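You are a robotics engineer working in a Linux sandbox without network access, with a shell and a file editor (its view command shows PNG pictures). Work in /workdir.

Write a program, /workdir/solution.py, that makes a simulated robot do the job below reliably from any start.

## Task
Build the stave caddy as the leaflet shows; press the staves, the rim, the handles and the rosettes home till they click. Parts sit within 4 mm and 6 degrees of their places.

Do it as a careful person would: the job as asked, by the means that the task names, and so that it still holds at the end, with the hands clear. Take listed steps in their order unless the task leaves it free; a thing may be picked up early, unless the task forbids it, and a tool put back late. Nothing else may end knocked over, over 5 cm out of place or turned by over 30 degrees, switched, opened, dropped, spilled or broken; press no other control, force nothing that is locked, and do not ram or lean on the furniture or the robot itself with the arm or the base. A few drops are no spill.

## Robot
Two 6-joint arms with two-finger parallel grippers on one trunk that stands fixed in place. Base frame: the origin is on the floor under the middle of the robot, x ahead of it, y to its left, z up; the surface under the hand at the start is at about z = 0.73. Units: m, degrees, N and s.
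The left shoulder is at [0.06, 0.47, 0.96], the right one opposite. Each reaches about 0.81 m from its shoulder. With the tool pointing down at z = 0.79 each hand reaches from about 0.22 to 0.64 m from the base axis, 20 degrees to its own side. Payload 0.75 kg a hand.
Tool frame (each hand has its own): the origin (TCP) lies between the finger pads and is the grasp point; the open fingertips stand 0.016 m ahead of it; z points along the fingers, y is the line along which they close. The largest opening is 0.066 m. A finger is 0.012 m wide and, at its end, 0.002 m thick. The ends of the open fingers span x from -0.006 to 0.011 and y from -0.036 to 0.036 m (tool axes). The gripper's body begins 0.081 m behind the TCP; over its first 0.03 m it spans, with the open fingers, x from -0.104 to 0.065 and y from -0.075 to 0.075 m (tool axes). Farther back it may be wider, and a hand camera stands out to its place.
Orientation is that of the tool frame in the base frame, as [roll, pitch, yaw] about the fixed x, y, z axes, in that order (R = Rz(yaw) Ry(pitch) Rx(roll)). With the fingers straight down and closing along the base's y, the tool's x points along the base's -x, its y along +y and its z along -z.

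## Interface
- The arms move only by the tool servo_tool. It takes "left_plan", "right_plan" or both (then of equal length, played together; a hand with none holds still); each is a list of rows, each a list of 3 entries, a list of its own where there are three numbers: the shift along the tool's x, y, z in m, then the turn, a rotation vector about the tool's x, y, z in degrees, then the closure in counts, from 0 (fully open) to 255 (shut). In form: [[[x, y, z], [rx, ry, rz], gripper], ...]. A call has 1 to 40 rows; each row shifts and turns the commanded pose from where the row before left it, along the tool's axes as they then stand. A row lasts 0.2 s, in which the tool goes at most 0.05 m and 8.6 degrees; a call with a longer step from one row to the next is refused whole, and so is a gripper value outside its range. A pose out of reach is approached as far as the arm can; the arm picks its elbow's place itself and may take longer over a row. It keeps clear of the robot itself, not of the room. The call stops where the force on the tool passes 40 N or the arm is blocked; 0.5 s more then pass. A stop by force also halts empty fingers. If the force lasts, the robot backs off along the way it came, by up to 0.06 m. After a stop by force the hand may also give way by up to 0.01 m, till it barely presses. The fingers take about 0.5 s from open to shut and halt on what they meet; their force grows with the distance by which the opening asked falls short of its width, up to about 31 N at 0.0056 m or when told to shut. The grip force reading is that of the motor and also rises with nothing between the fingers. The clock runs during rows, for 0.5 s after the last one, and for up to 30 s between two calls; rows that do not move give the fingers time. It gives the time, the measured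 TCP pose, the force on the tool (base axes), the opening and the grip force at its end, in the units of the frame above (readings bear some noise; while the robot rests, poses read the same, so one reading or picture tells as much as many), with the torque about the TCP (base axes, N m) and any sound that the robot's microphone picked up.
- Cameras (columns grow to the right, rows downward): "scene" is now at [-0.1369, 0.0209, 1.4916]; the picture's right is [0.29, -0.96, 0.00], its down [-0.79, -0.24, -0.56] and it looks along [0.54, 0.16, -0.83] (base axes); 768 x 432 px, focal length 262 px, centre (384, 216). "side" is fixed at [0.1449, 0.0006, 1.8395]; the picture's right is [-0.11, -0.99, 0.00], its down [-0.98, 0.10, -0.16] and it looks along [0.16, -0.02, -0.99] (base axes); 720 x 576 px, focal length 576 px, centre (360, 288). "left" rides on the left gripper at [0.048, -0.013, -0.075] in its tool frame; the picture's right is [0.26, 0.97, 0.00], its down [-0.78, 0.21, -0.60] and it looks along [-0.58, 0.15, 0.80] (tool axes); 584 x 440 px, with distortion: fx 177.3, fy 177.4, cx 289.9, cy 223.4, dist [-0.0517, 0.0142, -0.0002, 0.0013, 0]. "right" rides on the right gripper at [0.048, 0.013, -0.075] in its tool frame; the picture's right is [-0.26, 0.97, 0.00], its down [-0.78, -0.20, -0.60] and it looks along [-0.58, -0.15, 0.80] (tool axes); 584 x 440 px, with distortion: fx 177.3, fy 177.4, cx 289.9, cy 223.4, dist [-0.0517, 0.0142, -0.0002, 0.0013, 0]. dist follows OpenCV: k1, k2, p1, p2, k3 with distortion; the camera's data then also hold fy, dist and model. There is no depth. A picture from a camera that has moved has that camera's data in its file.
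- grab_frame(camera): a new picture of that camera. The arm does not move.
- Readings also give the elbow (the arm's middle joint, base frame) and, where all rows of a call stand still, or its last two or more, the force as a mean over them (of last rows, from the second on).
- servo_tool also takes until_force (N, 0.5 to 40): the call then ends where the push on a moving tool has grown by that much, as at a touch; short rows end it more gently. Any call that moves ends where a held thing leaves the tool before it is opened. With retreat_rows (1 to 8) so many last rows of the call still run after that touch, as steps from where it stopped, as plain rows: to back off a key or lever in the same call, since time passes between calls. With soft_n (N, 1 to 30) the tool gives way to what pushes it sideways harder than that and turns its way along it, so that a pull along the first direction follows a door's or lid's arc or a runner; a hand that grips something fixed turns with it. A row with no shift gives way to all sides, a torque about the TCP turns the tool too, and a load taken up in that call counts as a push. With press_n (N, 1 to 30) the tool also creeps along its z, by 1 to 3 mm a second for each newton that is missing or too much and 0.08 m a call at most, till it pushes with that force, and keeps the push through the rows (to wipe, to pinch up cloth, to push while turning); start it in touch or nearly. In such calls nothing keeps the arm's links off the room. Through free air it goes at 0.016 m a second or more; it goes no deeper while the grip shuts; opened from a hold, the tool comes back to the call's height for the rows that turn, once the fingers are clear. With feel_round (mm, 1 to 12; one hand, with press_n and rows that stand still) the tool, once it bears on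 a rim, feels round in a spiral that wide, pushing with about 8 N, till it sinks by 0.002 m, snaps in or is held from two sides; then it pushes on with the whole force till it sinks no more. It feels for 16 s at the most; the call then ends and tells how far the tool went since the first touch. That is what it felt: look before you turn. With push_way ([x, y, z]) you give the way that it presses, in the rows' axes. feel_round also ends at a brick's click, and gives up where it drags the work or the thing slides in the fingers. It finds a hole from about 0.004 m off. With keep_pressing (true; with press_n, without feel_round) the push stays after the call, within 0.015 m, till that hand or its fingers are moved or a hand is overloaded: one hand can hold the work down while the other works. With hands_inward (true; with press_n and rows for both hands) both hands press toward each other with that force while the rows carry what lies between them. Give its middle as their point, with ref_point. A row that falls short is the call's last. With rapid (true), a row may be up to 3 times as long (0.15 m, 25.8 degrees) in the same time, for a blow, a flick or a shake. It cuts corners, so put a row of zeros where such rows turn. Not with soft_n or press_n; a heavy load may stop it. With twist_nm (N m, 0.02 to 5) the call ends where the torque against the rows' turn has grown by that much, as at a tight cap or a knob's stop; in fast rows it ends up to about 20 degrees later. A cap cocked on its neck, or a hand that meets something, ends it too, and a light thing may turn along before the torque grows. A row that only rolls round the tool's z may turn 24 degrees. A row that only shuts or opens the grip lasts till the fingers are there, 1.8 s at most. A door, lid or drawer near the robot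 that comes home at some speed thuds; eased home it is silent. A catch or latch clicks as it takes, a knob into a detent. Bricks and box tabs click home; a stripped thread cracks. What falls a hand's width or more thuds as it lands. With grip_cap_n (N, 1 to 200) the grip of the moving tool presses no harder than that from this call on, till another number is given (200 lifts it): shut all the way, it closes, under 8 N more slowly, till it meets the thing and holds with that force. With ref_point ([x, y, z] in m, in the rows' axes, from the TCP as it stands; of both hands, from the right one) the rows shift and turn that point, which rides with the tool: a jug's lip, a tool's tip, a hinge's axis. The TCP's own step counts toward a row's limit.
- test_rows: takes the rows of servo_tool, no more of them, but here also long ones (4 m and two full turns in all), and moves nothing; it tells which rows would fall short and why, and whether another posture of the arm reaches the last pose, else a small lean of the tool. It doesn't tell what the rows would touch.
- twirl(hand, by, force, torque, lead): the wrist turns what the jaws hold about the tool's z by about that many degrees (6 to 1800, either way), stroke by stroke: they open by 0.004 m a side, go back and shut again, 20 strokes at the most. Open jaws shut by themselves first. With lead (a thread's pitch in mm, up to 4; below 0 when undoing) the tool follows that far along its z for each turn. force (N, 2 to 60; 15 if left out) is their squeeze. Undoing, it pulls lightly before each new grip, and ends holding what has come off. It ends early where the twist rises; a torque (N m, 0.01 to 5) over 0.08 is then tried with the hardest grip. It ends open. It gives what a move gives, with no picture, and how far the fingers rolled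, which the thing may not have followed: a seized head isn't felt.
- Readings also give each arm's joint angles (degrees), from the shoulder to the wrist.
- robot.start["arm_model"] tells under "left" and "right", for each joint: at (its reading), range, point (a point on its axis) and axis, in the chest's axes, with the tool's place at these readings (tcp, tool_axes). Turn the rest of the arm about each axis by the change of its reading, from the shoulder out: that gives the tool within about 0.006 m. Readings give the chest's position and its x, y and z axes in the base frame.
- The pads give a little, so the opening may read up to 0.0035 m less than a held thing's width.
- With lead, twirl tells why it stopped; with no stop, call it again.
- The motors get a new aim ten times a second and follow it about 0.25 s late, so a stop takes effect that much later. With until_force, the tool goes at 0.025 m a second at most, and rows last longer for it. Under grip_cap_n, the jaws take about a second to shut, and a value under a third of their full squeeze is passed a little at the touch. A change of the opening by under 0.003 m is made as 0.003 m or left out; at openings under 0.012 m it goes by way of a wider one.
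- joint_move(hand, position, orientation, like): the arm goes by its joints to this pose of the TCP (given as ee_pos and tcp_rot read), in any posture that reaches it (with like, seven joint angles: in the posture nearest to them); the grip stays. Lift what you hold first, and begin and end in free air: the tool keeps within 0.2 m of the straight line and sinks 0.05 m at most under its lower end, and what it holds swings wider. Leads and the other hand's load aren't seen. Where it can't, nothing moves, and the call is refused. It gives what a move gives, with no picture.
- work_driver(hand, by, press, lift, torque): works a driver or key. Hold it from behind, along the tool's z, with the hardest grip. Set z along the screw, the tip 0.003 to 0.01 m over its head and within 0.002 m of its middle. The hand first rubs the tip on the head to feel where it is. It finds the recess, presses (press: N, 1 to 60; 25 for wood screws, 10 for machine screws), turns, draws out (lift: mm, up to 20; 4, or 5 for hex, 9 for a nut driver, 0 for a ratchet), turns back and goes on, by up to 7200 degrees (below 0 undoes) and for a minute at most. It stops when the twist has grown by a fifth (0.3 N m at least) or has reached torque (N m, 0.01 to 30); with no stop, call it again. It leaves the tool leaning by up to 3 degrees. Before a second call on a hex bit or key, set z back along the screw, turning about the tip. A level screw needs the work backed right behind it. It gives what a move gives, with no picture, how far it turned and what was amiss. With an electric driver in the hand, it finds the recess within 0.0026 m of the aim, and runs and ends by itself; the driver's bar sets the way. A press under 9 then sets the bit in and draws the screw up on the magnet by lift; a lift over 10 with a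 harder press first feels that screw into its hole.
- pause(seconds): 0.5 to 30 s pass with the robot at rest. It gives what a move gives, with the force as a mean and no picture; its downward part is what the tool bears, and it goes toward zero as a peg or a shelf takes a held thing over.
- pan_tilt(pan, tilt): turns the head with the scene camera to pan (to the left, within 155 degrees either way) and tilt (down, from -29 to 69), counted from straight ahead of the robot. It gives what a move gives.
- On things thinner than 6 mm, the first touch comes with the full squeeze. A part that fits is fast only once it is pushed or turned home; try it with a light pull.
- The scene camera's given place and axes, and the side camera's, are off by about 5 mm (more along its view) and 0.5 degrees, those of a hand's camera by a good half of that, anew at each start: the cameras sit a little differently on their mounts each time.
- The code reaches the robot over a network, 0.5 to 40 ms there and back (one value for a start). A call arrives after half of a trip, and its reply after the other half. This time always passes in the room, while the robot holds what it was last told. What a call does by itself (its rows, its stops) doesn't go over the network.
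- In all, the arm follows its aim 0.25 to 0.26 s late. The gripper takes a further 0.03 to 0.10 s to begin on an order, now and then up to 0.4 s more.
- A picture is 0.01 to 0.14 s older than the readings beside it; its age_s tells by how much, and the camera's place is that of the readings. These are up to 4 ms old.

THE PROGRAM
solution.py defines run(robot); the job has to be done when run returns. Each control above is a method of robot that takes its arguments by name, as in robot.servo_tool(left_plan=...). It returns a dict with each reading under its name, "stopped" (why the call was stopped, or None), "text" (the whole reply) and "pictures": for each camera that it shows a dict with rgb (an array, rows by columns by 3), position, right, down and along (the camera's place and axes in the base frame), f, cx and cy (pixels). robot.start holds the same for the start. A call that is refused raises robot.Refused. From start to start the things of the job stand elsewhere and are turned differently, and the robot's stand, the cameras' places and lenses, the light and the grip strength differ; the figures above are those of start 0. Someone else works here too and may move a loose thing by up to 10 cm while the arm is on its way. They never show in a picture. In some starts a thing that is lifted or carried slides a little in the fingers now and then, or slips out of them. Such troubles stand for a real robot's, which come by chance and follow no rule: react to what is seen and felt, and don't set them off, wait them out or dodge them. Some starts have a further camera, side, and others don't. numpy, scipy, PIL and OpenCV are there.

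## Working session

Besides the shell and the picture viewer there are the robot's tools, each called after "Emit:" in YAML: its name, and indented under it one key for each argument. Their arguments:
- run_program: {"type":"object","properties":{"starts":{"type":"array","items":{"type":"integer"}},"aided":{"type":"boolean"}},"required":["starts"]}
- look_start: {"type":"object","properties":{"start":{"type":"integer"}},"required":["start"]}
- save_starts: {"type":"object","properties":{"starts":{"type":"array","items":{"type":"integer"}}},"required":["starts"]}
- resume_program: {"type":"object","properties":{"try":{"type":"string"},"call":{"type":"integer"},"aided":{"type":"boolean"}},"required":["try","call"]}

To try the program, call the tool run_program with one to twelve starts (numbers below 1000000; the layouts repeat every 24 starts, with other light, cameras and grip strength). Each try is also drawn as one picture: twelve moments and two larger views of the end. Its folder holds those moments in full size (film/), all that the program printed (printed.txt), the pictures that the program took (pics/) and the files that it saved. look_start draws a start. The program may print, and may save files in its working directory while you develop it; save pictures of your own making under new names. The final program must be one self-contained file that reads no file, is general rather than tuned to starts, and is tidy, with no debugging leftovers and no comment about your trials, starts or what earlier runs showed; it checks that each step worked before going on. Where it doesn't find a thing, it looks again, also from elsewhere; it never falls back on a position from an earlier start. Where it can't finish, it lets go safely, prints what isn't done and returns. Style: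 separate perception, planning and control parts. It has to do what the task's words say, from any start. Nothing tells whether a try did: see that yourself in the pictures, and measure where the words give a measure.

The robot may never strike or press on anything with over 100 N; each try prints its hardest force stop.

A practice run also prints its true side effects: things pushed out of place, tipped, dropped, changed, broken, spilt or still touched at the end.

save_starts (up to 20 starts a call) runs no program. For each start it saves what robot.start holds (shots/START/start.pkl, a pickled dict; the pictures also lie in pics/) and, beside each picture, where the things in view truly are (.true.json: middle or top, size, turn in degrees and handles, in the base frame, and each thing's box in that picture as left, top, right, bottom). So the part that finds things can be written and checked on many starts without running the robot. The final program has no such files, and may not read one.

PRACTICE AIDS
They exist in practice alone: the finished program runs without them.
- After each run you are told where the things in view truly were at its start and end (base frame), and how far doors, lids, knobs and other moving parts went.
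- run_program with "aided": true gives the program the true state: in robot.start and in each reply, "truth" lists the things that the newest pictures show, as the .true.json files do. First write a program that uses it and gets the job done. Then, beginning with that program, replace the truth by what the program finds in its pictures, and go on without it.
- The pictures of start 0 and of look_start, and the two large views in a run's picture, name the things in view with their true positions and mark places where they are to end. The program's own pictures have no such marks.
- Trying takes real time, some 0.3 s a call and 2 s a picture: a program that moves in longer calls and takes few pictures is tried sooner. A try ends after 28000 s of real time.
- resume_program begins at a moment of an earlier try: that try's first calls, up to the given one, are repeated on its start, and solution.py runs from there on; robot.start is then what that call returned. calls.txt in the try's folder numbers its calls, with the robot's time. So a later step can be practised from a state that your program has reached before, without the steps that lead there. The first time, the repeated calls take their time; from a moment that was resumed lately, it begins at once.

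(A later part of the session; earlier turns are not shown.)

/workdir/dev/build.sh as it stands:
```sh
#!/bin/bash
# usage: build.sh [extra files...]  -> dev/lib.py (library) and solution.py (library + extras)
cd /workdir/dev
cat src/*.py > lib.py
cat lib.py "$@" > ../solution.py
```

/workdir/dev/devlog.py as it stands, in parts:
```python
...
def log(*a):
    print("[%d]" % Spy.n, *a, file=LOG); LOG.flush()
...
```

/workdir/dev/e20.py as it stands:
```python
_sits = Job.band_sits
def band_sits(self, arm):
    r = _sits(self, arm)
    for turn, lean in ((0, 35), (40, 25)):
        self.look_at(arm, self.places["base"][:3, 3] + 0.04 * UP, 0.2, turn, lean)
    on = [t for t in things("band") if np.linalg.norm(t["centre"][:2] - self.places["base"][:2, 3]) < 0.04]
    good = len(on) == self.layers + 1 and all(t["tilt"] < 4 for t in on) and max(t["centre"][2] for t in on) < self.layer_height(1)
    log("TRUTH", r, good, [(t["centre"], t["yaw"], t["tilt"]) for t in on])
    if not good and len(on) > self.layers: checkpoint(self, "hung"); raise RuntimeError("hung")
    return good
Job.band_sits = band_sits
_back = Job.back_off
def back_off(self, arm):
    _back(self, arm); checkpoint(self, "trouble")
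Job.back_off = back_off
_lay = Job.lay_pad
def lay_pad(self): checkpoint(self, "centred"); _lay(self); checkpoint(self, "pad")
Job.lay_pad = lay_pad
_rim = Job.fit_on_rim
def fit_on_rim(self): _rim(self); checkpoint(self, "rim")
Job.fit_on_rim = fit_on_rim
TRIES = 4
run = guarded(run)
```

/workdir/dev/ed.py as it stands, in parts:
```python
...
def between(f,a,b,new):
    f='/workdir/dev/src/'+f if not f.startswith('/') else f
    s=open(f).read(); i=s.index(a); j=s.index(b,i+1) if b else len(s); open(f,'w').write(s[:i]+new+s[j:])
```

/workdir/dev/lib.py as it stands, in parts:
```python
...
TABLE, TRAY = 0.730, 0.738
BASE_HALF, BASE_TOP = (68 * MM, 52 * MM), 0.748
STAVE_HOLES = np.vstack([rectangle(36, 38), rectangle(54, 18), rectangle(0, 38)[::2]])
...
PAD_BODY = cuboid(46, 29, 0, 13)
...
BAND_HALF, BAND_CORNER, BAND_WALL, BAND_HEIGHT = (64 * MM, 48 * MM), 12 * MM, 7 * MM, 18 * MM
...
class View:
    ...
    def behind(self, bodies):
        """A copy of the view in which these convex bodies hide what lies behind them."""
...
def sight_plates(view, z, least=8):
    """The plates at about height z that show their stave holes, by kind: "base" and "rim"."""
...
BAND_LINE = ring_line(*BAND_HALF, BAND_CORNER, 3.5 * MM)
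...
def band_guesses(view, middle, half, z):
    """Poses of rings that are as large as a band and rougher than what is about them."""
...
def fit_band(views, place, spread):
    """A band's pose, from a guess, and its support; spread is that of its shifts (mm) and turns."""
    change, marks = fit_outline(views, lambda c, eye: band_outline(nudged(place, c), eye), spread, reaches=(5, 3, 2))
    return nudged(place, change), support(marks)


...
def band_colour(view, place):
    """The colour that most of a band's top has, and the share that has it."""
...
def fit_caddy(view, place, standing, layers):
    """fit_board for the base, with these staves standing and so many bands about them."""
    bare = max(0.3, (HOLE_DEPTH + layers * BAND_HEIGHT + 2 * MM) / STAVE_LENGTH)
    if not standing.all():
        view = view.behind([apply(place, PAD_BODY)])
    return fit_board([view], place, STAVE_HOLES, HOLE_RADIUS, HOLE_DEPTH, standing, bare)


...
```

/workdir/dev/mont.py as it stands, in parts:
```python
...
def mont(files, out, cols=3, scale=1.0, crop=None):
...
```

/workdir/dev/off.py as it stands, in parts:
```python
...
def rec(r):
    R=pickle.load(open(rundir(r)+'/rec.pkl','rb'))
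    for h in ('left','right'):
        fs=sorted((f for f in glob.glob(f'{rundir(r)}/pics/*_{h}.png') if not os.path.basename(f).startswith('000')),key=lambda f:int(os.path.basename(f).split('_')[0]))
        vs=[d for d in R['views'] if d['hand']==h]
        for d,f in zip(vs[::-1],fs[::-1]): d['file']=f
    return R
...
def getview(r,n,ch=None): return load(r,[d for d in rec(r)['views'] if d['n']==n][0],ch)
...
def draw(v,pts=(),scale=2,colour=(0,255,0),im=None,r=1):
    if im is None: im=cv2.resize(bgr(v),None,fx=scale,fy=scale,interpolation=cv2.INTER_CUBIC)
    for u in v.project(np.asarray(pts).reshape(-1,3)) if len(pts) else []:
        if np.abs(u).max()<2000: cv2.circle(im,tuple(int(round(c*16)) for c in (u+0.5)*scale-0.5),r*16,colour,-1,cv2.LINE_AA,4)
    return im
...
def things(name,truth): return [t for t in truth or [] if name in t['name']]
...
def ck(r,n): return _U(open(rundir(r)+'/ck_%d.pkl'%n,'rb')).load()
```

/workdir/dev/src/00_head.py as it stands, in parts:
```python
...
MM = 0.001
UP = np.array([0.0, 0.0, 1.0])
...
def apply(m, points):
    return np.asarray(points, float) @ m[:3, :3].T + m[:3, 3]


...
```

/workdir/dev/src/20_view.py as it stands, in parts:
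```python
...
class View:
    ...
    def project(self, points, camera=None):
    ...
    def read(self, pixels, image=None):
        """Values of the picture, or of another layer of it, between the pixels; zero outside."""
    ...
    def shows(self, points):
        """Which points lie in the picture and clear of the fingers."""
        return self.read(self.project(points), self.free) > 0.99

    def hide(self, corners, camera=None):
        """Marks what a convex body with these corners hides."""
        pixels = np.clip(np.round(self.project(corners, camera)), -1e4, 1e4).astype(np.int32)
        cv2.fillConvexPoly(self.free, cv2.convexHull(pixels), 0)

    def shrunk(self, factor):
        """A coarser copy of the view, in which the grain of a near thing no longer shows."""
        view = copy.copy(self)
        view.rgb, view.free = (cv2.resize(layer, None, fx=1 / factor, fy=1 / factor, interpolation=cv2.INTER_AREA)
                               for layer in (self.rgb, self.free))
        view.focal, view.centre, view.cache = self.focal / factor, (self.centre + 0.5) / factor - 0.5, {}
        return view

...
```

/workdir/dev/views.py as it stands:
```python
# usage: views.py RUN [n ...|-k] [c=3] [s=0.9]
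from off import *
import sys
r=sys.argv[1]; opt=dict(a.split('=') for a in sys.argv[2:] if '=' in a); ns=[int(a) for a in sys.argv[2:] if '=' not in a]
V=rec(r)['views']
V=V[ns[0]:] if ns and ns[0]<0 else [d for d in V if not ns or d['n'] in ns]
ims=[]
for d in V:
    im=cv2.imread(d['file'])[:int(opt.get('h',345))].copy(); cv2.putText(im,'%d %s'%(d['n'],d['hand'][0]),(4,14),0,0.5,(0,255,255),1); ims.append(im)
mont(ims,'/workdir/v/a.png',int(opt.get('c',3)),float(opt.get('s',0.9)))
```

```bash
cd /workdir/dev; cat src/30_holes.py src/35_calib.py; python views.py 040_start16 4 6 8 10 12 14 16 52 54 c=3 s=0.8; python - <<'E'
from off import *
R=rec('040_start16')
for d in R['views'][:34]:
    print(d['n'],d['hand'],d['offsets'],[ (t['centre'],t['yaw']) for t in things('base',d['truth'])])
E
```

```text
# ======================================================================================
# Perception: drilled plates and the arms' calibration
# ======================================================================================

def dark_spots(view):
    """Column, row and area of each dark, oval spot on a light ground."""
    if "spots" in view.cache:
        return view.cache["spots"]
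    grey = view.rgb.mean(2)
    ground = cv2.morphologyEx(grey, cv2.MORPH_CLOSE, cv2.getStructuringElement(cv2.MORPH_ELLIPSE, (25, 25)))
    ratio = view.cache["ratio"] = grey / np.maximum(ground, 1)
    _, labels, boxes, _ = cv2.connectedComponentsWithStats(((ratio < 0.65) & (ground > 60)).astype(np.uint8))
    spots = []
    for label, (x, y, w, h, area) in enumerate(boxes):
        if not 5 < area < 500 or min(x, y, grey.shape[1] - x - w, grey.shape[0] - y - h) < 3:
            continue
        window = np.s_[y - 2:y + h + 2, x - 2:x + w + 2]
        near = cv2.dilate((labels[window] == label).astype(np.uint8), np.ones((3, 3)))
        m = cv2.moments(np.clip((0.85 - ratio[window]) / 0.4, 0, 1) * near)
        oval = 4 * np.pi * np.sqrt(max(m["mu20"] * m["mu02"] - m["mu11"] ** 2, 1e-9)) / m["m00"]
        if m["m00"] > 0.75 * oval and view.free[window][near > 0].min() > 0:
            spots.append((x - 2 + m["m10"] / m["m00"], y - 2 + m["m01"] / m["m00"], m["m00"]))
    view.cache["spots"] = np.array(spots).reshape(-1, 3)
    return view.cache["spots"]


def spots_on_level(view, z):
    """The dark spots as pixels, as points at height z, and their diameters there."""
    spots = dark_spots(view)
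    if len(spots) == 0:
        return np.zeros((0, 2)), np.zeros((0, 3)), np.zeros(0)
    points, across, down = (view.on_level(spots[:, :2] + d, z) for d in ((0, 0), (1, 0), (0, 1)))
    sizes = np.sqrt(4 / np.pi * spots[:, 2] * np.abs(np.cross(across - points, down - points)[:, 2]))
    near = np.linalg.norm(points - view.eye, axis=1) < 0.6
    return spots[near, :2], points[near], sizes[near]


class Sighting:
    """Holes of a plate in one picture, and the plate's pose that follows from them."""

    def __init__(self, view, holes, pixels, plate):
        self.view, self.holes, self.pixels = view, holes, pixels
        self.plate = nudged(plate, gauss_newton(lambda d: self.errors(nudged(plate, d)).ravel(), np.zeros(6)))
        self.from_camera = inverse(view.camera) @ self.plate
        self.miss = np.sqrt(np.mean(self.errors(self.plate) ** 2))

    def errors(self, plate, camera=None):
        return self.view.project(apply(plate, self.holes), camera) - self.pixels


def pattern_guesses(points, pattern, slack):
    """Placements of a flat pattern on points, the best first: which of its holes lie on which point."""
    p, m = points[:, 0] + 1j * points[:, 1], pattern[:, 0] + 1j * pattern[:, 1]
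    i, j = np.nonzero(~np.eye(len(p), dtype=bool))
    guesses = []
    for a, b in itertools.combinations(range(len(m)), 2):
        scale = (p[j] - p[i]) / (m[b] - m[a])
        fits = np.abs(np.abs(scale) - 1) < slack
        if abs(m[b] - m[a]) < 0.07 or not fits.any():
            continue
        placed = p[i[fits], None] + scale[fits, None] * (m - m[a])
        distances = np.abs(placed[..., None] - p)
        scores = np.clip(1 - (distances.min(2) / 0.012) ** 2, 0, 1).sum(1)
        for k in np.argsort(-scores)[:3]:
            origin = placed[k, 0] - scale[fits][k] * m[0]
            guesses.append((scores[k], origin, np.degrees(np.angle(scale[fits][k])), distances[k]))
    guesses.sort(key=lambda g: -g[0])
    return [g[1:] for g in guesses if g[0] > 4.5]


def sight_plates(view, z, least=8):
    """The plates at about height z that show their stave holes, by kind: "base" and "rim"."""
    pixels, points, diameters = spots_on_level(view, z)
    fitting = (diameters > 6.5 * MM) & (diameters < 14 * MM)
    pixels, points = pixels[fitting], points[fitting]
    plates = {}
    if len(points) < least:
        return plates
    for origin, yaw, distances in pattern_guesses(points, STAVE_HOLES, 0.25)[:60]:
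        plate, limit = flat_pose(origin.real, origin.imag, z, yaw), 0.009
        if any(np.linalg.norm((s.plate - plate)[:2, 3]) < 0.07 for s in plates.values()):
            continue
        for _ in range(3):
            found = distances.min(1) < limit
            if found.sum() < 5:
                break
            sighting = Sighting(view, STAVE_HOLES[found], pixels[distances.argmin(1)[found]], plate)
            plate, limit = sighting.plate, 1.5
            distances = np.linalg.norm(view.project(apply(plate, STAVE_HOLES))[:, None] - pixels, axis=2)
        else:
            if found.sum() >= least and sighting.miss < 0.35 and tilt_of(plate) < 15:
                small_holes = apply(plate, RIM_HOLES[10:])
                dark = view.read(view.project(small_holes), view.cache["ratio"])[view.shows(small_holes)] < 0.75
                plates.setdefault("rim" if dark.sum() > 0.6 * len(dark) else "base", sighting)
    return plates


def levelled(plate, z):
    return flat_pose(plate[0, 3], plate[1, 3], z, yaw_of(plate))


def turned_like(plate, other):
    """A plate looks the same after half a turn: of its two poses, the one nearer to the other."""
    return plate if abs(wrap(yaw_of(plate) - yaw_of(other))) < 90 else plate @ flat_pose(0, 0, 0, 180)


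OFFSET_SPREAD = np.array([1.0, 1.0, 1.5, 4.0, 4.0, 4.0])


def calibrate(records, outlines):
    """Sets the joint offsets and camera mounts that make the sighted plates lie flat and keep still.

    A record holds a chain, a plate's name, its height and a sighting; outlines are those of each
    chain's fingers. A plate that was moved between two sightings only loses that one tie.
    Returns by how much each sighting misses its height.
    """
    chains = list(outlines)
    heights = np.array([z for _, _, z, _ in records])
    names = [name for _, name, _, _ in records]
    ties = [(i, names.index(name, i + 1)) for i, name in enumerate(names) if name in names[i + 1:]]

    def plates(x):
        own = dict(zip(chains, x.reshape(-1, 12)))
        mounts = {chain: chain.mount(own[chain][6:]) for chain in chains}
        return np.array([chain.forward(s.view.joints + own[chain][:6]) @ mounts[chain] @ s.from_camera
                         for chain, _, _, s in records])

    def residuals(x, slack):
        p = plates(x)
        parts = [soften(p[:, 2, 3] - heights, 0.5 * MM * slack), soften(p[:, :2, 2].ravel(), 0.004 * slack)]
        for i, j in ties:
            turn = wrap(yaw_of(p[i]) - yaw_of(p[j]), 180)
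            parts.append(soften(np.r_[(p[i, :2, 3] - p[j, :2, 3]) / MM, 2 * turn], 0.5 * slack))
        for chain, own in zip(chains, x.reshape(-1, 12)):
            parts += [own[:6] / OFFSET_SPREAD, own[6:] / MOUNT_SPREAD, finger_errors(chain, outlines[chain], own[6:])]
        return np.concatenate(parts)

    x = np.concatenate([np.r_[chain.offsets, chain.mount_error] for chain in chains])
    for slack in (12, 4, 1):
        x = gauss_newton(lambda x: residuals(x, slack), x, rounds=3)
    for chain, own in zip(chains, x.reshape(-1, 12)):
        chain.offsets, chain.mount_error = own[:6], own[6:]
    return plates(x)
4 left [0. 0. 0. 0. 0. 0.] [([0.518, 0.02, 0.739], -78.0)]
6 left [0. 0. 0. 0. 0. 0.] [([0.518, 0.02, 0.739], -78.0)]
8 left [0. 0. 0. 0. 0. 0.] [([0.518, 0.02, 0.739], -78.0)]
10 left [0. 0. 0. 0. 0. 0.] [([0.518, 0.02, 0.739], -78.0)]
12 left [0. 0. 0. 0. 0. 0.] [([0.518, 0.02, 0.739], -78.0)]
14 left [0. 0. 0. 0. 0. 0.] [([0.518, 0.02, 0.739], -78.0)]
16 left [0. 0. 0. 0. 0. 0.] [([0.518, 0.02, 0.739], -78.0)]
18 left [0. 0. 0. 0. 0. 0.] [([0.518, 0.02, 0.739], -78.0)]
21 right [0. 0. 0. 0. 0. 0.] [([0.518, 0.02, 0.739], -78.0)]
23 right [0. 0. 0. 0. 0. 0.] [([0.518, 0.02, 0.739], -78.0)]
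25 right [0. 0. 0. 0. 0. 0.] [([0.518, 0.02, 0.739], -78.0)]
27 right [0. 0. 0. 0. 0. 0.] [([0.518, 0.02, 0.739], -78.0)]
29 right [0. 0. 0. 0. 0. 0.] [([0.518, 0.02, 0.739], -78.0)]
31 right [0. 0. 0. 0. 0. 0.] [([0.518, 0.02, 0.739], -78.0)]
33 right [0. 0. 0. 0. 0. 0.] [([0.518, 0.02, 0.739], -78.0)]
35 right [0. 0. 0. 0. 0. 0.] [([0.518, 0.02, 0.739], -78.0)]
37 right [-0.67 -0.14  0.07  2.5  -0.65 -1.11] [([0.518, 0.02, 0.739], -78.0)]
39 right [-0.67 -0.14  0.07  2.5  -0.65 -1.11] [([0.518, 0.02, 0.739], -78.0)]
41 right [-0.67 -0.14  0.07  2.5  -0.65 -1.11] [([0.518, 0.02, 0.739], -78.0)]
43 right [-0.67 -0.14  0.07  2.5  -0.65 -1.11] [([0.518, 0.02, 0.739], -78.0)]
45 right [-0.67 -0.14  0.07  2.5  -0.65 -1.11] [([0.518, 0.02, 0.739], -78.0)]
47 right [-0.69 -0.04 -0.15  2.5  -0.46 -1.17] [([0.518, 0.02, 0.739], -78.0)]
49 right [-0.69 -0.04 -0.15  2.5  -0.46 -1.17] [([0.518, 0.02, 0.739], -78.0)]
52 left [ 0.12 -1.55  1.77 -0.61 -0.32  0.64] [([0.518, 0.02, 0.739], -78.0)]
54 left [ 0.12 -1.55  1.77 -0.61 -0.32  0.64] [([0.518, 0.02, 0.739], -78.0)]
56 left [ 0.12 -1.55  1.77 -0.61 -0.32  0.64] [([0.518, 0.02, 0.739], -78.0)]
58 left [ 0.12 -1.55  1.77 -0.61 -0.32  0.64] [([0.518, 0.02, 0.739], -78.0)]
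60 left [ 0.12 -1.55  1.77 -0.61 -0.32  0.64] [([0.518, 0.02, 0.739], -78.0)]
62 left [ 0.12 -1.55  1.77 -0.61 -0.32  0.64] [([0.518, 0.02, 0.739], -78.0)]
64 left [ 0.12 -1.55  1.77 -0.61 -0.32  0.64] [([0.518, 0.02, 0.739], -78.0)]
66 left [ 0.12 -1.55  1.77 -0.61 -0.32  0.64] [([0.518, 0.02, 0.739], -78.0)]
68 left [ 0.12 -1.55  1.77 -0.61 -0.32  0.64] [([0.518, 0.02, 0.739], -78.0)]
70 left [ 0.12 -1.55  1.77 -0.61 -0.32  0.64] [([0.518, 0.02, 0.739], -78.0)]
72 left [ 0.12 -1.55  1.77 -0.61 -0.32  0.64] [([0.518, 0.02, 0.739], -78.0)]
```

View /workdir/v/a.png

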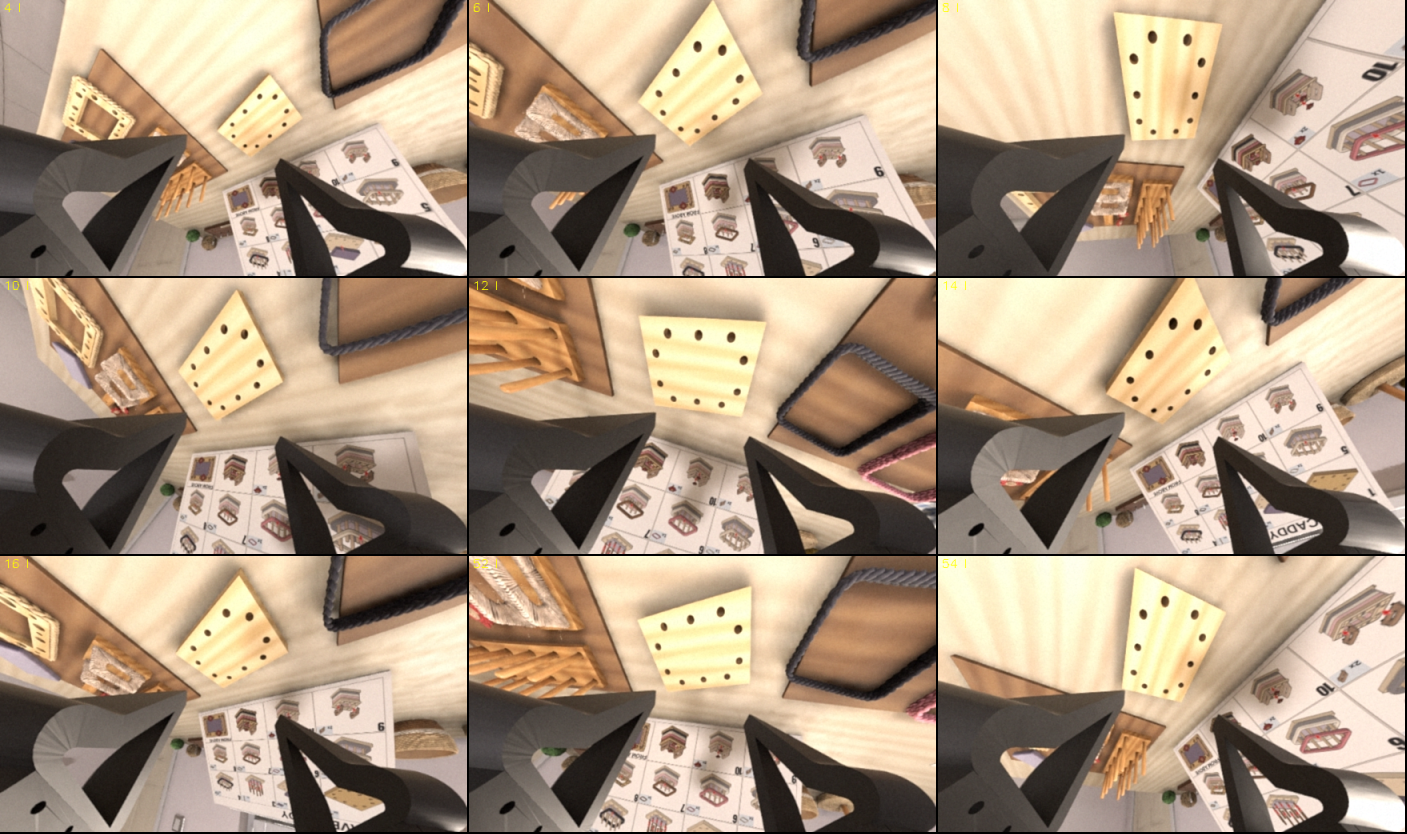

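```bash
cd /workdir/dev; ./build.sh devlog.py e20.py >/dev/null; python - <<'E'
from off import *
r='040_start16'
job=ck(r,75)
print(job.places['base'])
v=getview(r,52)
print(v.free.mean(), v.width)
s=sight_plates(v,BASE_TOP,least=7); print({k:(x.plate[:3,3],x.miss) for k,x in s.items()})
ims=[]
im=draw(v,apply(job.places['base'],STAVE_HOLES),1); im[v.free<0.5]//=2; ims.append(im)
v2=v.behind([apply(job.places['base'],PAD_BODY)]); im=draw(v2,apply(job.places['base'],STAVE_HOLES),1); im[v2.free<0.5]//=2; ims.append(im)
print(fit_caddy(v,job.places['base'],job.standing,0)[1:])
print(job.left.closure, job.left.width, job.left.load_bodies, job.left.holds, job.left.chain.mount_error)
for d in rec(r)['views'][20:30]: print(d['n'],d['width'])
mont(ims,'/workdir/v/a.png',2,1)
E
```

```text
[[-0.2  -0.98  0.    0.52]
 [ 0.98 -0.2   0.    0.02]
 [ 0.    0.    1.    0.75]
 [ 0.    0.    0.    1.  ]]
0.0024712018 0.066
{}
(np.float32(0.0), array([0., 0., 0., 0., 0., 0., 0., 0., 0., 0.], dtype=float32))
0 0.066 [array([[0., 0., 0.],
       [0., 0., 0.],
       [0., 0., 0.],
       [0., 0., 0.],
       [0., 0., 0.],
       [0., 0., 0.],
       [0., 0., 0.],
       [0., 0., 0.]])] False [-4.75  4.06  8.11  0.11 -0.49  0.55]
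45 0.066
47 0.066
49 0.066
52 0.066
54 0.066
56 0.066
58 0.066
60 0.066
62 0.066
64 0.066
```

```bash
cd /workdir/dev; cat ed.py; python - <<'E'
from ed import *
between('src/20_view.py','    def hide(self, corners, camera=None):','    def shrunk(','''    def hide(self, corners, camera=None):
        """Marks what a convex body with these corners hides; its part behind the lens is cut off."""
        camera = self.camera if camera is None else camera
        depth = (corners - camera[:3, 3]) @ camera[:3, 2] - 2 * MM
        cuts = [corners[a] + (corners[b] - corners[a]) * depth[a] / (depth[a] - depth[b])
                for a in np.flatnonzero(depth > 0) for b in np.flatnonzero(depth <= 0)]
        if depth.max() > 0:
            pixels = self.project(np.vstack([corners[depth > 0], *cuts]), camera)
            cv2.fillConvexPoly(self.free, cv2.convexHull(np.round(pixels).astype(np.int32)), 0)

''')
E
sed -n 50,75p src/20_view.py; ./build.sh devlog.py e20.py >/dev/null; python - <<'E'
from off import *
ims=[]
for r,n in (('040_start16',52),('040_start12',486),('040_start12',488),('040_start12',490)):
    v=getview(r,n); print(v.free.mean())
    im=draw(v,[],1); im[v.free<0.5]//=2; ims.append(im[:360])
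mont(ims,'/workdir/v/a.png',2,1.1)
print([(t['name'],t['centre'],t['yaw']) for t in things('band',v.truth)])
E
```

```text
def sub(f,a,b,n=1):
    f='/workdir/dev/src/'+f if not f.startswith('/') else f
    s=open(f).read(); assert a in s,(f,a); open(f,'w').write(s.replace(a,b,n))
def between(f,a,b,new):
    f='/workdir/dev/src/'+f if not f.startswith('/') else f
    s=open(f).read(); i=s.index(a); j=s.index(b,i+1) if b else len(s); open(f,'w').write(s[:i]+new+s[j:])
        """Values of the picture, or of another layer of it, between the pixels; zero outside."""
        pixels = np.asarray(pixels)
        count = pixels.size // 2
        flat = np.zeros((-(-count // 1024) * 1024, 2), np.float32)
        flat[:count] = np.clip(pixels.reshape(-1, 2), -1e4, 1e4)
        image = self.rgb if image is None else image
        values = cv2.remap(image, flat.reshape(-1, 1024, 2), None, cv2.INTER_LINEAR)
        return values.reshape((-1,) + image.shape[2:])[:count].reshape(pixels.shape[:-1] + image.shape[2:])

    def shows(self, points):
        """Which points lie in the picture and clear of the fingers."""
        return self.read(self.project(points), self.free) > 0.99

    def hide(self, corners, camera=None):
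        """Marks what a convex body with these corners hides."""
        pixels = np.clip(np.round(self.project(corners, camera)), -1e4, 1e4).astype(np.int32)
        cv2.fillConvexPoly(self.free, cv2.convexHull(pixels), 0)

    def shrunk(self, factor):
        """A coarser copy of the view, in which the grain of a near thing no longer shows."""
        view = copy.copy(self)
        view.rgb, view.free = (cv2.resize(layer, None, fx=1 / factor, fy=1 / factor, interpolation=cv2.INTER_AREA)
                               for layer in (self.rgb, self.free))
        view.focal, view.centre, view.cache = self.focal / factor, (self.centre + 0.5) / factor - 0.5, {}
        return view

0.0024712018
0.576868
0.576868
0.576868
[('plaited band', [0.507, -0.052, 0.757], -85.0), ('plaited band', [0.508, -0.049, 0.775], 96.0), ('plaited band', [0.532, 0.294, 0.747], 7.0), ('plaited band', [0.347, 0.116, 0.747], 4.0)]Traceback (most recent call last):
  File "<stdin>", line 2, in <module>
  File "/workdir/dev/ed.py", line 6, in between
    s=open(f).read(); i=s.index(a); j=s.index(b,i+1) if b else len(s); open(f,'w').write(s[:i]+new+s[j:])
      ~~~~^^^
FileNotFoundError: [Errno 2] No such file or directory: '/workdir/dev/src/src/20_view.py'
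```

View /workdir/v/a.png

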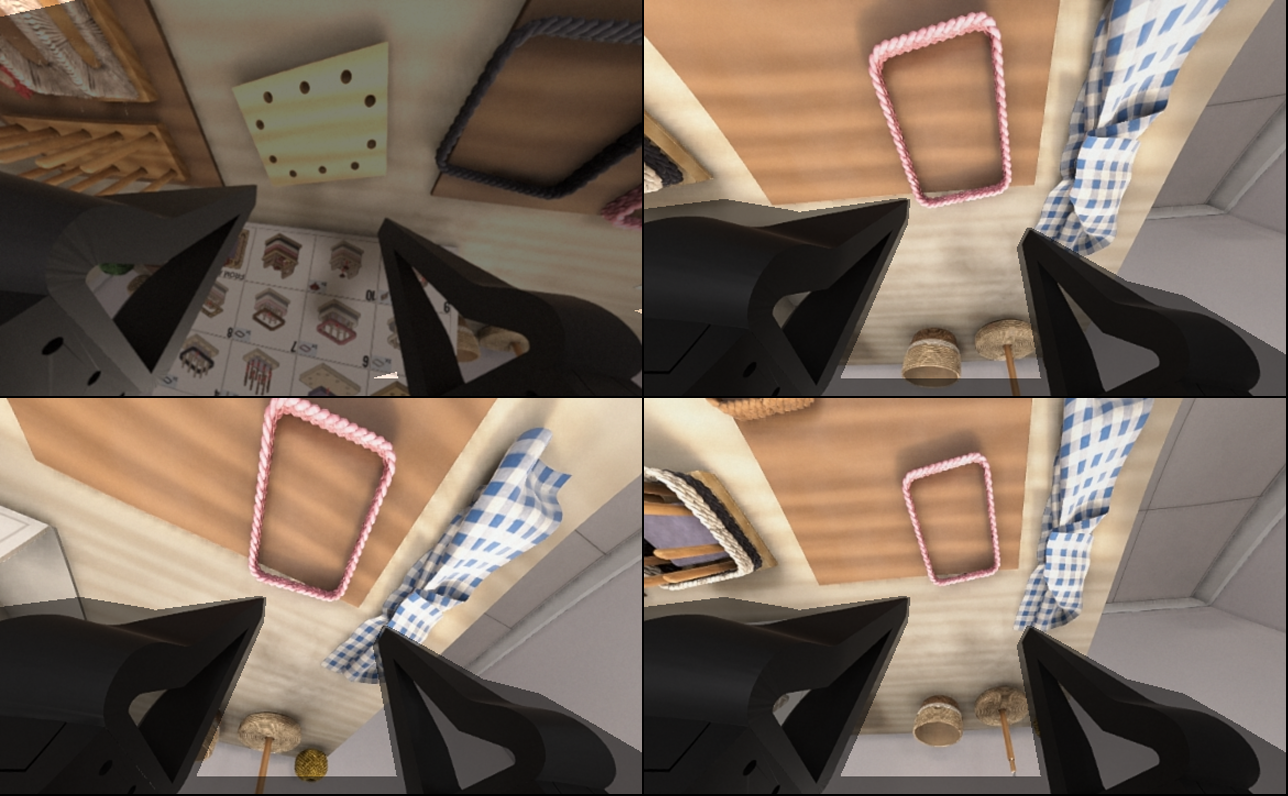

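```bash
cd /workdir/dev; python - <<'E'
from ed import *
between('20_view.py','    def hide(self, corners, camera=None):','    def shrunk(','''    def hide(self, corners, camera=None):
        """Marks what a convex body with these corners hides; its part behind the lens is cut off."""
        camera = self.camera if camera is None else camera
        depth = (corners - camera[:3, 3]) @ camera[:3, 2] - 2 * MM
        cuts = [corners[a] + (corners[b] - corners[a]) * depth[a] / (depth[a] - depth[b])
                for a in np.flatnonzero(depth > 0) for b in np.flatnonzero(depth <= 0)]
        if depth.max() > 0:
            pixels = self.project(np.vstack([corners[depth > 0], *cuts]), camera)
            cv2.fillConvexPoly(self.free, cv2.convexHull(np.round(pixels).astype(np.int32)), 0)

''')
E
./build.sh devlog.py e20.py >/dev/null; python - <<'E'
from off import *
print(getview('040_start16',52).free.mean())
for n in (486,488,490):
    v=getview('040_start12',n)
    for g in band_guesses(v,(0.53,0.29),0.28,TRAY):
        p,b=fit_band([v],g,(8, 8, 3, 0.1, 0.1, 8))
        top = apply(p, BAND_LINE[0] + (BAND_HEIGHT - 2 * MM) * UP); top=top[v.shows(top)]
        if len(top):
            r,g_,b_=np.log(v.read(v.project(top)) + 10).T
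            print(n,p[:3,3],round(float(b),2),band_colour(v,p),np.median([r-g_,b_-g_,g_],axis=1))
E
```

```text
0.5562461
486 [0.54 0.29 0.74] 0.71 ('cream', np.float64(0.7307692307692307)) [0.18 0.01 5.36]
486 [0.61 0.47 0.74] 0.19 ('cream', np.float64(0.7615384615384615)) [ 0.04 -0.02  5.01]
488 [0.54 0.29 0.74] 0.69 ('cream', np.float64(0.7538461538461538)) [0.18 0.01 5.36]
488 [0.53 0.46 0.73] 0.41 ('cream', np.float64(0.9230769230769231)) [ 0.03 -0.02  5.22]
488 [0.64 0.32 0.74] 0.26 ('cream', np.float64(0.6481481481481481)) [ 0.09 -0.05  5.18]
488 [0.62 0.46 0.74] 0.35 ('cream', np.float64(0.625)) [0.01 0.02 4.95]
488 [0.55 0.18 0.74] 0.25 ('cream', np.float64(0.5116279069767442)) [ 0.2  -0.16  5.29]
490 [0.54 0.29 0.74] 0.69 ('cream', np.float64(0.7846153846153846)) [0.17 0.   5.35]
490 [0.6  0.56 0.74] 0.24 ('cream', np.float64(0.8307692307692308)) [ 0.08 -0.04  4.84]
490 [0.65 0.33 0.74] 0.28 ('cream', np.float64(0.9384615384615385)) [ 0.09 -0.1   5.29]
```

```bash
cd /workdir/runs; for s in 13 15 21 19 20; do echo == $s; cut -c1-200 040_start$s/log.txt | grep -E "band|set |TRUTH|closed 0.00[4-7]" | grep -v "checkpoint\|closed 0.00[89]" | tail -26 | grep -v "band again" ; done
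```

```text
== 13
[254] closed 0.007 [-0.34 -0.21 -0.78]
[320] closed 0.007 [ 0.23 -0.28  0.14]
[397] closed 0.007 [ 1.12 -0.53  2.67]
[448] band grip [555.27 210.13 737.88] 0.187 0.401 24.0 [-22.01  48.    20.89]
[456] closed 0.006 [ 0.61  1.23 -0.59]
[459] held band [ 1.41 -1.51 -3.64 -8.59  0.07] [0.53 0.69]
[462] set [-3.24 -2.61 -3.65]
[468] band on [-0.82 -0.59 -1.97] 0.299 0.688 black 0.669
[472] TRUTH True True [([0.355, -0.017, 0.757], -9.0, 0)]
[476] band grip [389.5  370.04 738.43] 0.972 0.954 0.0 [-18.   48.   21.1]
[481] closed 0.006 [-0.36 -0.2   0.41]
[487] band on [ 1.73 -2.01  1.52] 2.896 0.521 black 0.408
[491] TRUTH False False [([0.355, -0.017, 0.757], -9.0, 0)]
[495] band grip [390.68 369.77 738.65] 0.035 0.955 0.0 [-18.   48.   21.1]
[503] closed 0.006 [ 0.84 -2.17  4.32]
[506] held band [ 0.98  0.2  -0.37 -1.9  -0.43] [0.75 0.62]
[512] set [ 3.01  0.3  -0.01]
[518] band on [-0.61  0.61  3.3 ] 4.738 0.462 cream 0.715
[522] TRUTH True False [([0.355, -0.017, 0.757], -9.0, 0), ([0.356, -0.016, 0.817], 172.0, 12)]
  File "solution.py", line 2108, in slip_on_bands
    self.persist(self.left, self.take_band, self.put_band, self.band_sits)
  File "solution.py", line 2472, in band_sits
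== 15
[232] closed 0.007 [-0.54 -0.84 -0.72]
[369] band grip [591.64 127.14 735.46] 0.122 0.68 24.0 [-22.01  48.    20.89]
[376] closed 0.006 [-2.76  1.11 -2.92]
[379] held band [ 0.83  0.98  0.23 -3.29 -0.61] [0.47 0.5 ]
[385] set [1.99 0.16 1.48]
[393] band on [ 1.78 -0.37 -0.27] 4.857 0.408 black 0.492
[397] TRUTH False False [([0.361, -0.013, 0.806], -13.0, 39)]
  File "solution.py", line 2108, in slip_on_bands
    self.persist(self.left, self.take_band, self.put_band, self.band_sits)
  File "solution.py", line 2472, in band_sits
== 21
[148] closed 0.007 [-0.47  0.5  -0.8 ]
[227] closed 0.007 [-0.13 -0.69  0.05]
[283] closed 0.007 [-0.96  0.55 -1.43]
[415] band grip [574.45 145.14 737.17] 0.618 0.929 0.0 [18.  48.  21.1]
[423] closed 0.006 [-0.14  0.59  0.56]
[426] held band [-0.39 -0.2   0.23 -0.02 -0.28] [0.84 0.84]
[429] set [ 1.11  1.18 -2.59]
[435] band on [ 1.16 -0.41 -1.72] 0.474 0.712 black 0.738
[439] TRUTH True True [([0.356, -0.011, 0.757], -7.0, 0)]
[453] band grip [410.03 352.74 737.26] 0.751 0.96 0.0 [-18.   48.   21.1]
[458] closed 0.006 [-0.27  1.29  0.41]
[461] held band [ 1.35 -1.46  0.86 -3.33  0.54] [0.66 0.57]
[466] set [-0.29  0.18 -1.58]
[472] band on [-0.83 -0.79  1.2 ] 3.88 0.421 cream 0.608
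[476] TRUTH False False [([0.356, -0.011, 0.757], -7.0, 0), ([0.364, -0.011, 0.808], -7.0, 30)]
  File "solution.py", line 2108, in slip_on_bands
    self.persist(self.left, self.take_band, self.put_band, self.band_sits)
  File "solution.py", line 2472, in band_sits
== 19
[426] set [0.1  1.38 3.99]
[432] band on [ 1.77 -1.59  5.15] 3.7 0.461 cream 0.5
[436] TRUTH False False [([0.358, -0.008, 0.757], 168.0, 0)]
[448] band grip [440.87 410.81 739.87] 1.691 0.978 0.0 [-18.   48.   21.1]
[453] closed 0.006 [-0.87  0.12  0.2 ]
[456] held band [ 5.59 -2.21 -0.25 -3.72 -0.34] [0.66 0.75]
[463] set [ 0.4  -0.49 -1.5 ]
[469] band on [0.25 1.48 0.48] 0.787 0.548 cream 0.823
[473] TRUTH True True [([0.358, -0.008, 0.757], 168.0, 0), ([0.359, -0.007, 0.775], 169.0, 0)]
[497] band grip [659.66 363.54 737.92] 1.399 0.705 8.0 [17.34 48.   21.36]
[502] closed 0.006 [0.87 0.27 0.74]
[505] held band [-0.91 -0.02  1.05  4.58 -0.77] [0.64 0.7 ]
[512] set [ 0.02 -0.79  2.37]
[518] band on [-0.48  0.14 -0.33] 4.581 0.512 pink 0.485
[522] TRUTH False True [([0.358, -0.008, 0.757], 168.0, 0), ([0.359, -0.008, 0.775], 169.0, 0), ([0.359, -0.007, 0.793], 169.0, 0)]
[526] band grip [390.13 234.53 735.06] 0.224 0.976 0.0 [-18.   48.   21.1]
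[532] closed 0.006 [0.1  0.23 0.25]
[535] held band [-0.03  0.36  2.51 -0.43  0.07] [0.7  0.74]
[542] set [-0.02  0.33  1.89]
[548] band on [-0.73 -1.1   0.16] 1.626 0.569 brown 0.975
[552] TRUTH True True [([0.358, -0.008, 0.757], 168.0, 0), ([0.359, -0.008, 0.775], 169.0, 0), ([0.359, -0.007, 0.793], 169.0, 0), ([0.358, -0.01, 0.811], 168.0, 0)]
[588] closed 0.006 [-0.27  0.16 -0.54]
[637] closed 0.006 [-0.02  0.04 -0.23]
== 20
[494] band on [-0.6  -2.02  7.9 ] 4.089 0.411 cream 0.535
[498] TRUTH False False [([0.317, -0.027, 0.757], -176.0, 0)]
[530] band grip [363.71 288.37 739.49] 0.464 0.966 0.0 [-18.   48.   21.1]
[538] closed 0.006 [ 1.74  0.23 -0.95]
[541] held band [-1.23  0.08  1.   -1.27  0.  ] [0.82 0.79]
[548] set [ 0.34  1.02 -1.65]
[554] band on [ 0.22  1.81 -0.61] 1.063 0.645 cream 0.812
[558] TRUTH True True [([0.317, -0.027, 0.757], -176.0, 0), ([0.317, -0.025, 0.775], -176.0, 0)]
[562] band grip [559.4  276.09 739.33] 0.148 0.966 0.0 [-18.   48.   21.1]
[570] closed 0.006 [-0.21  1.31  0.07]
[573] held band [ 0.51  0.86 -2.74  1.71  0.04] [0.75 0.7 ]
[580] set [ 0.01 -1.68 -0.06]
[586] band on [-0.17 -0.63 -0.72] 3.742 0.5 pink 0.5
[590] TRUTH False True [([0.317, -0.027, 0.757], -176.0, 0), ([0.317, -0.025, 0.775], -176.0, 0), ([0.316, -0.027, 0.793], -176.0, 0)]
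[594] band grip [371.57 133.44 738.31] 0.087 0.964 0.0 [-18.   48.   21.1]
[601] closed 0.006 [-0.08  0.35  2.05]
[604] held band [-0.08  1.07 -1.48  2.68 -0.03] [0.7  0.64]
[608] set [-1.1  -1.07  1.25]
[614] band on [-1.   -0.49 -2.09] 2.3 0.469 brown 0.96
[618] TRUTH True True [([0.317, -0.026, 0.757], -176.0, 0), ([0.317, -0.024, 0.775], -176.0, 0), ([0.316, -0.026, 0.793], -176.0, 0), ([0.317, -0.025, 0.811], 4.0, 0)]
[656] closed 0.006 [-1.02  0.17 -0.67]
[680] closed 0.006 [-0.15  0.41 -0.31]
```

```bash
cd /workdir/runs; for s in 13 19 20; do echo == $s; cut -c1-200 040_start$s/log.txt | grep -B12 -A1 "TRUTH False False" | tail -14 ; done; echo; cut -c1-220 040_start18/log.txt | tail -32
```

```text
== 13
[468] caddy [-0.04 -1.09  0.  ] 0.127 [0.81] [0.77 0.78 0.83 0.95 0.93 0.65 0.8  0.93 0.75 0.68]
[468] band on [-0.82 -0.59 -1.97] 0.299 0.688 black 0.669
[472] TRUTH True True [([0.355, -0.017, 0.757], -9.0, 0)]
[472] checkpoint band
[476] band grip [389.5  370.04 738.43] 0.972 0.954 0.0 [-18.   48.   21.1]
[478] band again [ 0.36 -0.43  1.05] 0.97
[481] closed 0.006 [-0.36 -0.2   0.41]
[482]    >> stopped in row 7 (left hand): the held thing left the tool; the commanded pose is now the measured one
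[482] TROUBLE the left arm was stopped: stopped in row 7 (left hand): the held thing left the tool; the commanded pose is now the measured one
[485] checkpoint trouble
[487] caddy [-0.34  0.41  0.  ] -0.049 [0.75] [0.75 0.68 0.83 0.6  0.93 0.71 0.67 0.81 0.74 0.75]
[487] band on [ 1.73 -2.01  1.52] 2.896 0.521 black 0.408
[491] TRUTH False False [([0.355, -0.017, 0.757], -9.0, 0)]
[495] band grip [390.68 369.77 738.65] 0.035 0.955 0.0 [-18.   48.   21.1]
== 19
[404] caddy [0.49 0.21 0.  ] 0.13 [0.9] [0.88 0.85 0.85 1.   0.84 0.92 0.91 1.   0.93 0.82]
[404] band on [-0.07  0.48 -0.38] 0.61 0.703 black 0.715
[408] TRUTH True True [([0.358, -0.008, 0.757], 168.0, 0)]
[408] checkpoint band
[412] band grip [437.56 413.81 727.06] 5.386 0.977 0.0 [-18.   48.   21.1]
[414] band again [-0.15 -2.22  0.42] 0.929
[419] closed 0.015 [ 0.32  0.36 -6.07]
[422] held band [ 0.38 -2.79 -1.68 -1.68  0.46] [0.46 0.44]
[422] caddy [0.17 0.38 0.  ] -0.04 [0.89] [0.88 1.   0.   0.8  0.85 0.   0.   0.91 0.95 0.89]
[426] set [0.1  1.38 3.99]
[432] caddy [-0.28 -0.38  0.  ] 0.115 [0.88] [0.9  0.83 0.76 0.88 0.93 1.   0.93 0.82 0.84 0.93]
[432] band on [ 1.77 -1.59  5.15] 3.7 0.461 cream 0.5
[436] TRUTH False False [([0.358, -0.008, 0.757], 168.0, 0)]
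[448] band grip [440.87 410.81 739.87] 1.691 0.978 0.0 [-18.   48.   21.1]
== 20
[486] band again [ 1.19 -1.11 -2.67] 0.655
[489]    >> stops so far: 1, the hardest at 41 N | stopped in row 6 (left hand): the force on the tool passed its limit at 41 N (the readings are from after the stop); the commanded pose is now the me
[489] TROUBLE the left arm was stopped: stopped in row 6 (left hand): the force on the tool passed its limit at 41 N (the readings are from after the stop); the commanded pose is now the measured one
[490]    >> stops so far: 1, the hardest at 41 N
[491]    >> stops so far: 1, the hardest at 41 N
[492]    >> stops so far: 1, the hardest at 41 N
[492] checkpoint trouble
[493]    >> stops so far: 1, the hardest at 41 N
[494] caddy [-0.24 -0.11  0.  ] -0.01 [0.81] [0.92 0.95 0.72 0.83 0.82 0.85 0.85 0.86 0.86 0.41]
[494] band on [-0.6  -2.02  7.9 ] 4.089 0.411 cream 0.535
[495]    >> stops so far: 1, the hardest at 41 N
[497]    >> stops so far: 1, the hardest at 41 N
[498] TRUTH False False [([0.317, -0.027, 0.757], -176.0, 0)]
[499]    >> stops so far: 1, the hardest at 41 N

[120] press 1 [  7.   -2.1  -4.  -10.1   8.7] [  7.   -2.1  -4.  -10.1   8.7] 0
[121] try 0 0 [ 0.64 -0.3   4.3 ] [-0.53 -1.   -3.76] [-2.05 -4.31 -9.94] [0.5 2.2 0.2]
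[124]    >> heard: snap
[124] press 3 [  7.   -0.6  -0.8 -10.5  11. ] [ 14.   -1.3  -1.8 -11.8  15.5] 1
[127] checkpoint stave
[127] stave 1 hole 6 0.778 25.0
[130] racked [-0.26 -0.31  0.  ] 0.814 0.83
[134] closed 0.008 [-0.33  0.16 -0.06]
[137] caddy [-0.66 -1.38  0.  ] -0.373 [1.] [1. 1. 1. 1. 1. 1. 1. 1. 1. 1.]
[139] held [-1.88  0.25  0.83] 1.924 0.824
[139] caddy [-0.37  0.16  0.  ] 0.007 [0.99] [1.   1.   1.   1.   0.95 1.   1.   1.   1.   0.76]
[148] press 2 [ 7.  -1.1 -5.  -3.6 -0.7] [10.5 -0.6 -5.4 -9.9  9.4] 0
[149] try 0 0 [ 0.49 -0.38  3.33] [-0.26  0.11 -1.59] [-0.7  -5.25 -9.25] [ 0.7  1.6 -1.2]
[152] press 3 [ 7.   0.1 -2.3 -9.8  8.9] [ 14.    0.9  -1.7 -10.1  17.1] 0
[157] caddy [1.23 0.58 0.  ] 0.585 [0.96] [1.   1.   0.91 1.   1.   1.   0.68 1.   1.   1.  ]
[157] in hole? [ 0.6  -0.08  1.  ] 1.0 0.679
[170] press 9 [ 7.   0.7 -1.7  3.6  5.2] [ 35.   14.  -12.2   1.5  32.2] 0
[172] tapped False True
[174] caddy [ 0.62 -0.29  0.  ] -0.204 [0.96] [1.   1.   0.91 1.   1.   1.   0.58 1.   1.   1.  ]
[174] in hole? [-3.51  7.92  0.61] 1.0 0.583
[183] press 1 [ 7.  -1.5 -4.6 -7.7  0.3] [ 7.  -1.5 -4.6 -7.7  0.3] 0
[185] tapped False False
[187] caddy [-0.41 -0.09  0.  ] 0.015 [0.96] [1.   1.   0.91 1.   1.   1.   0.59 1.   1.   1.  ]
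[187] in hole? [-7.09  1.77  0.72] 1.0 0.594
[196] press 1 [  7.   -3.3  -6.5 -17.2   0.2] [  7.   -3.3  -6.5 -17.2   0.2] 0
[198] tapped False False
[200] caddy [-0.2   0.67  0.  ] 0.026 [0.96] [1.   1.   0.91 1.   1.   1.   0.6  1.   1.   1.  ]
[200] in hole? [9.13 4.77 0.45] 0.994 0.601
[206] press 1 [  7.   -2.3   4.  -13.2   2. ] [  7.   -2.3   4.  -13.2   2. ] 0
[208] tapped False False
[211] checkpoint trouble
[214] checkpoint trouble
```

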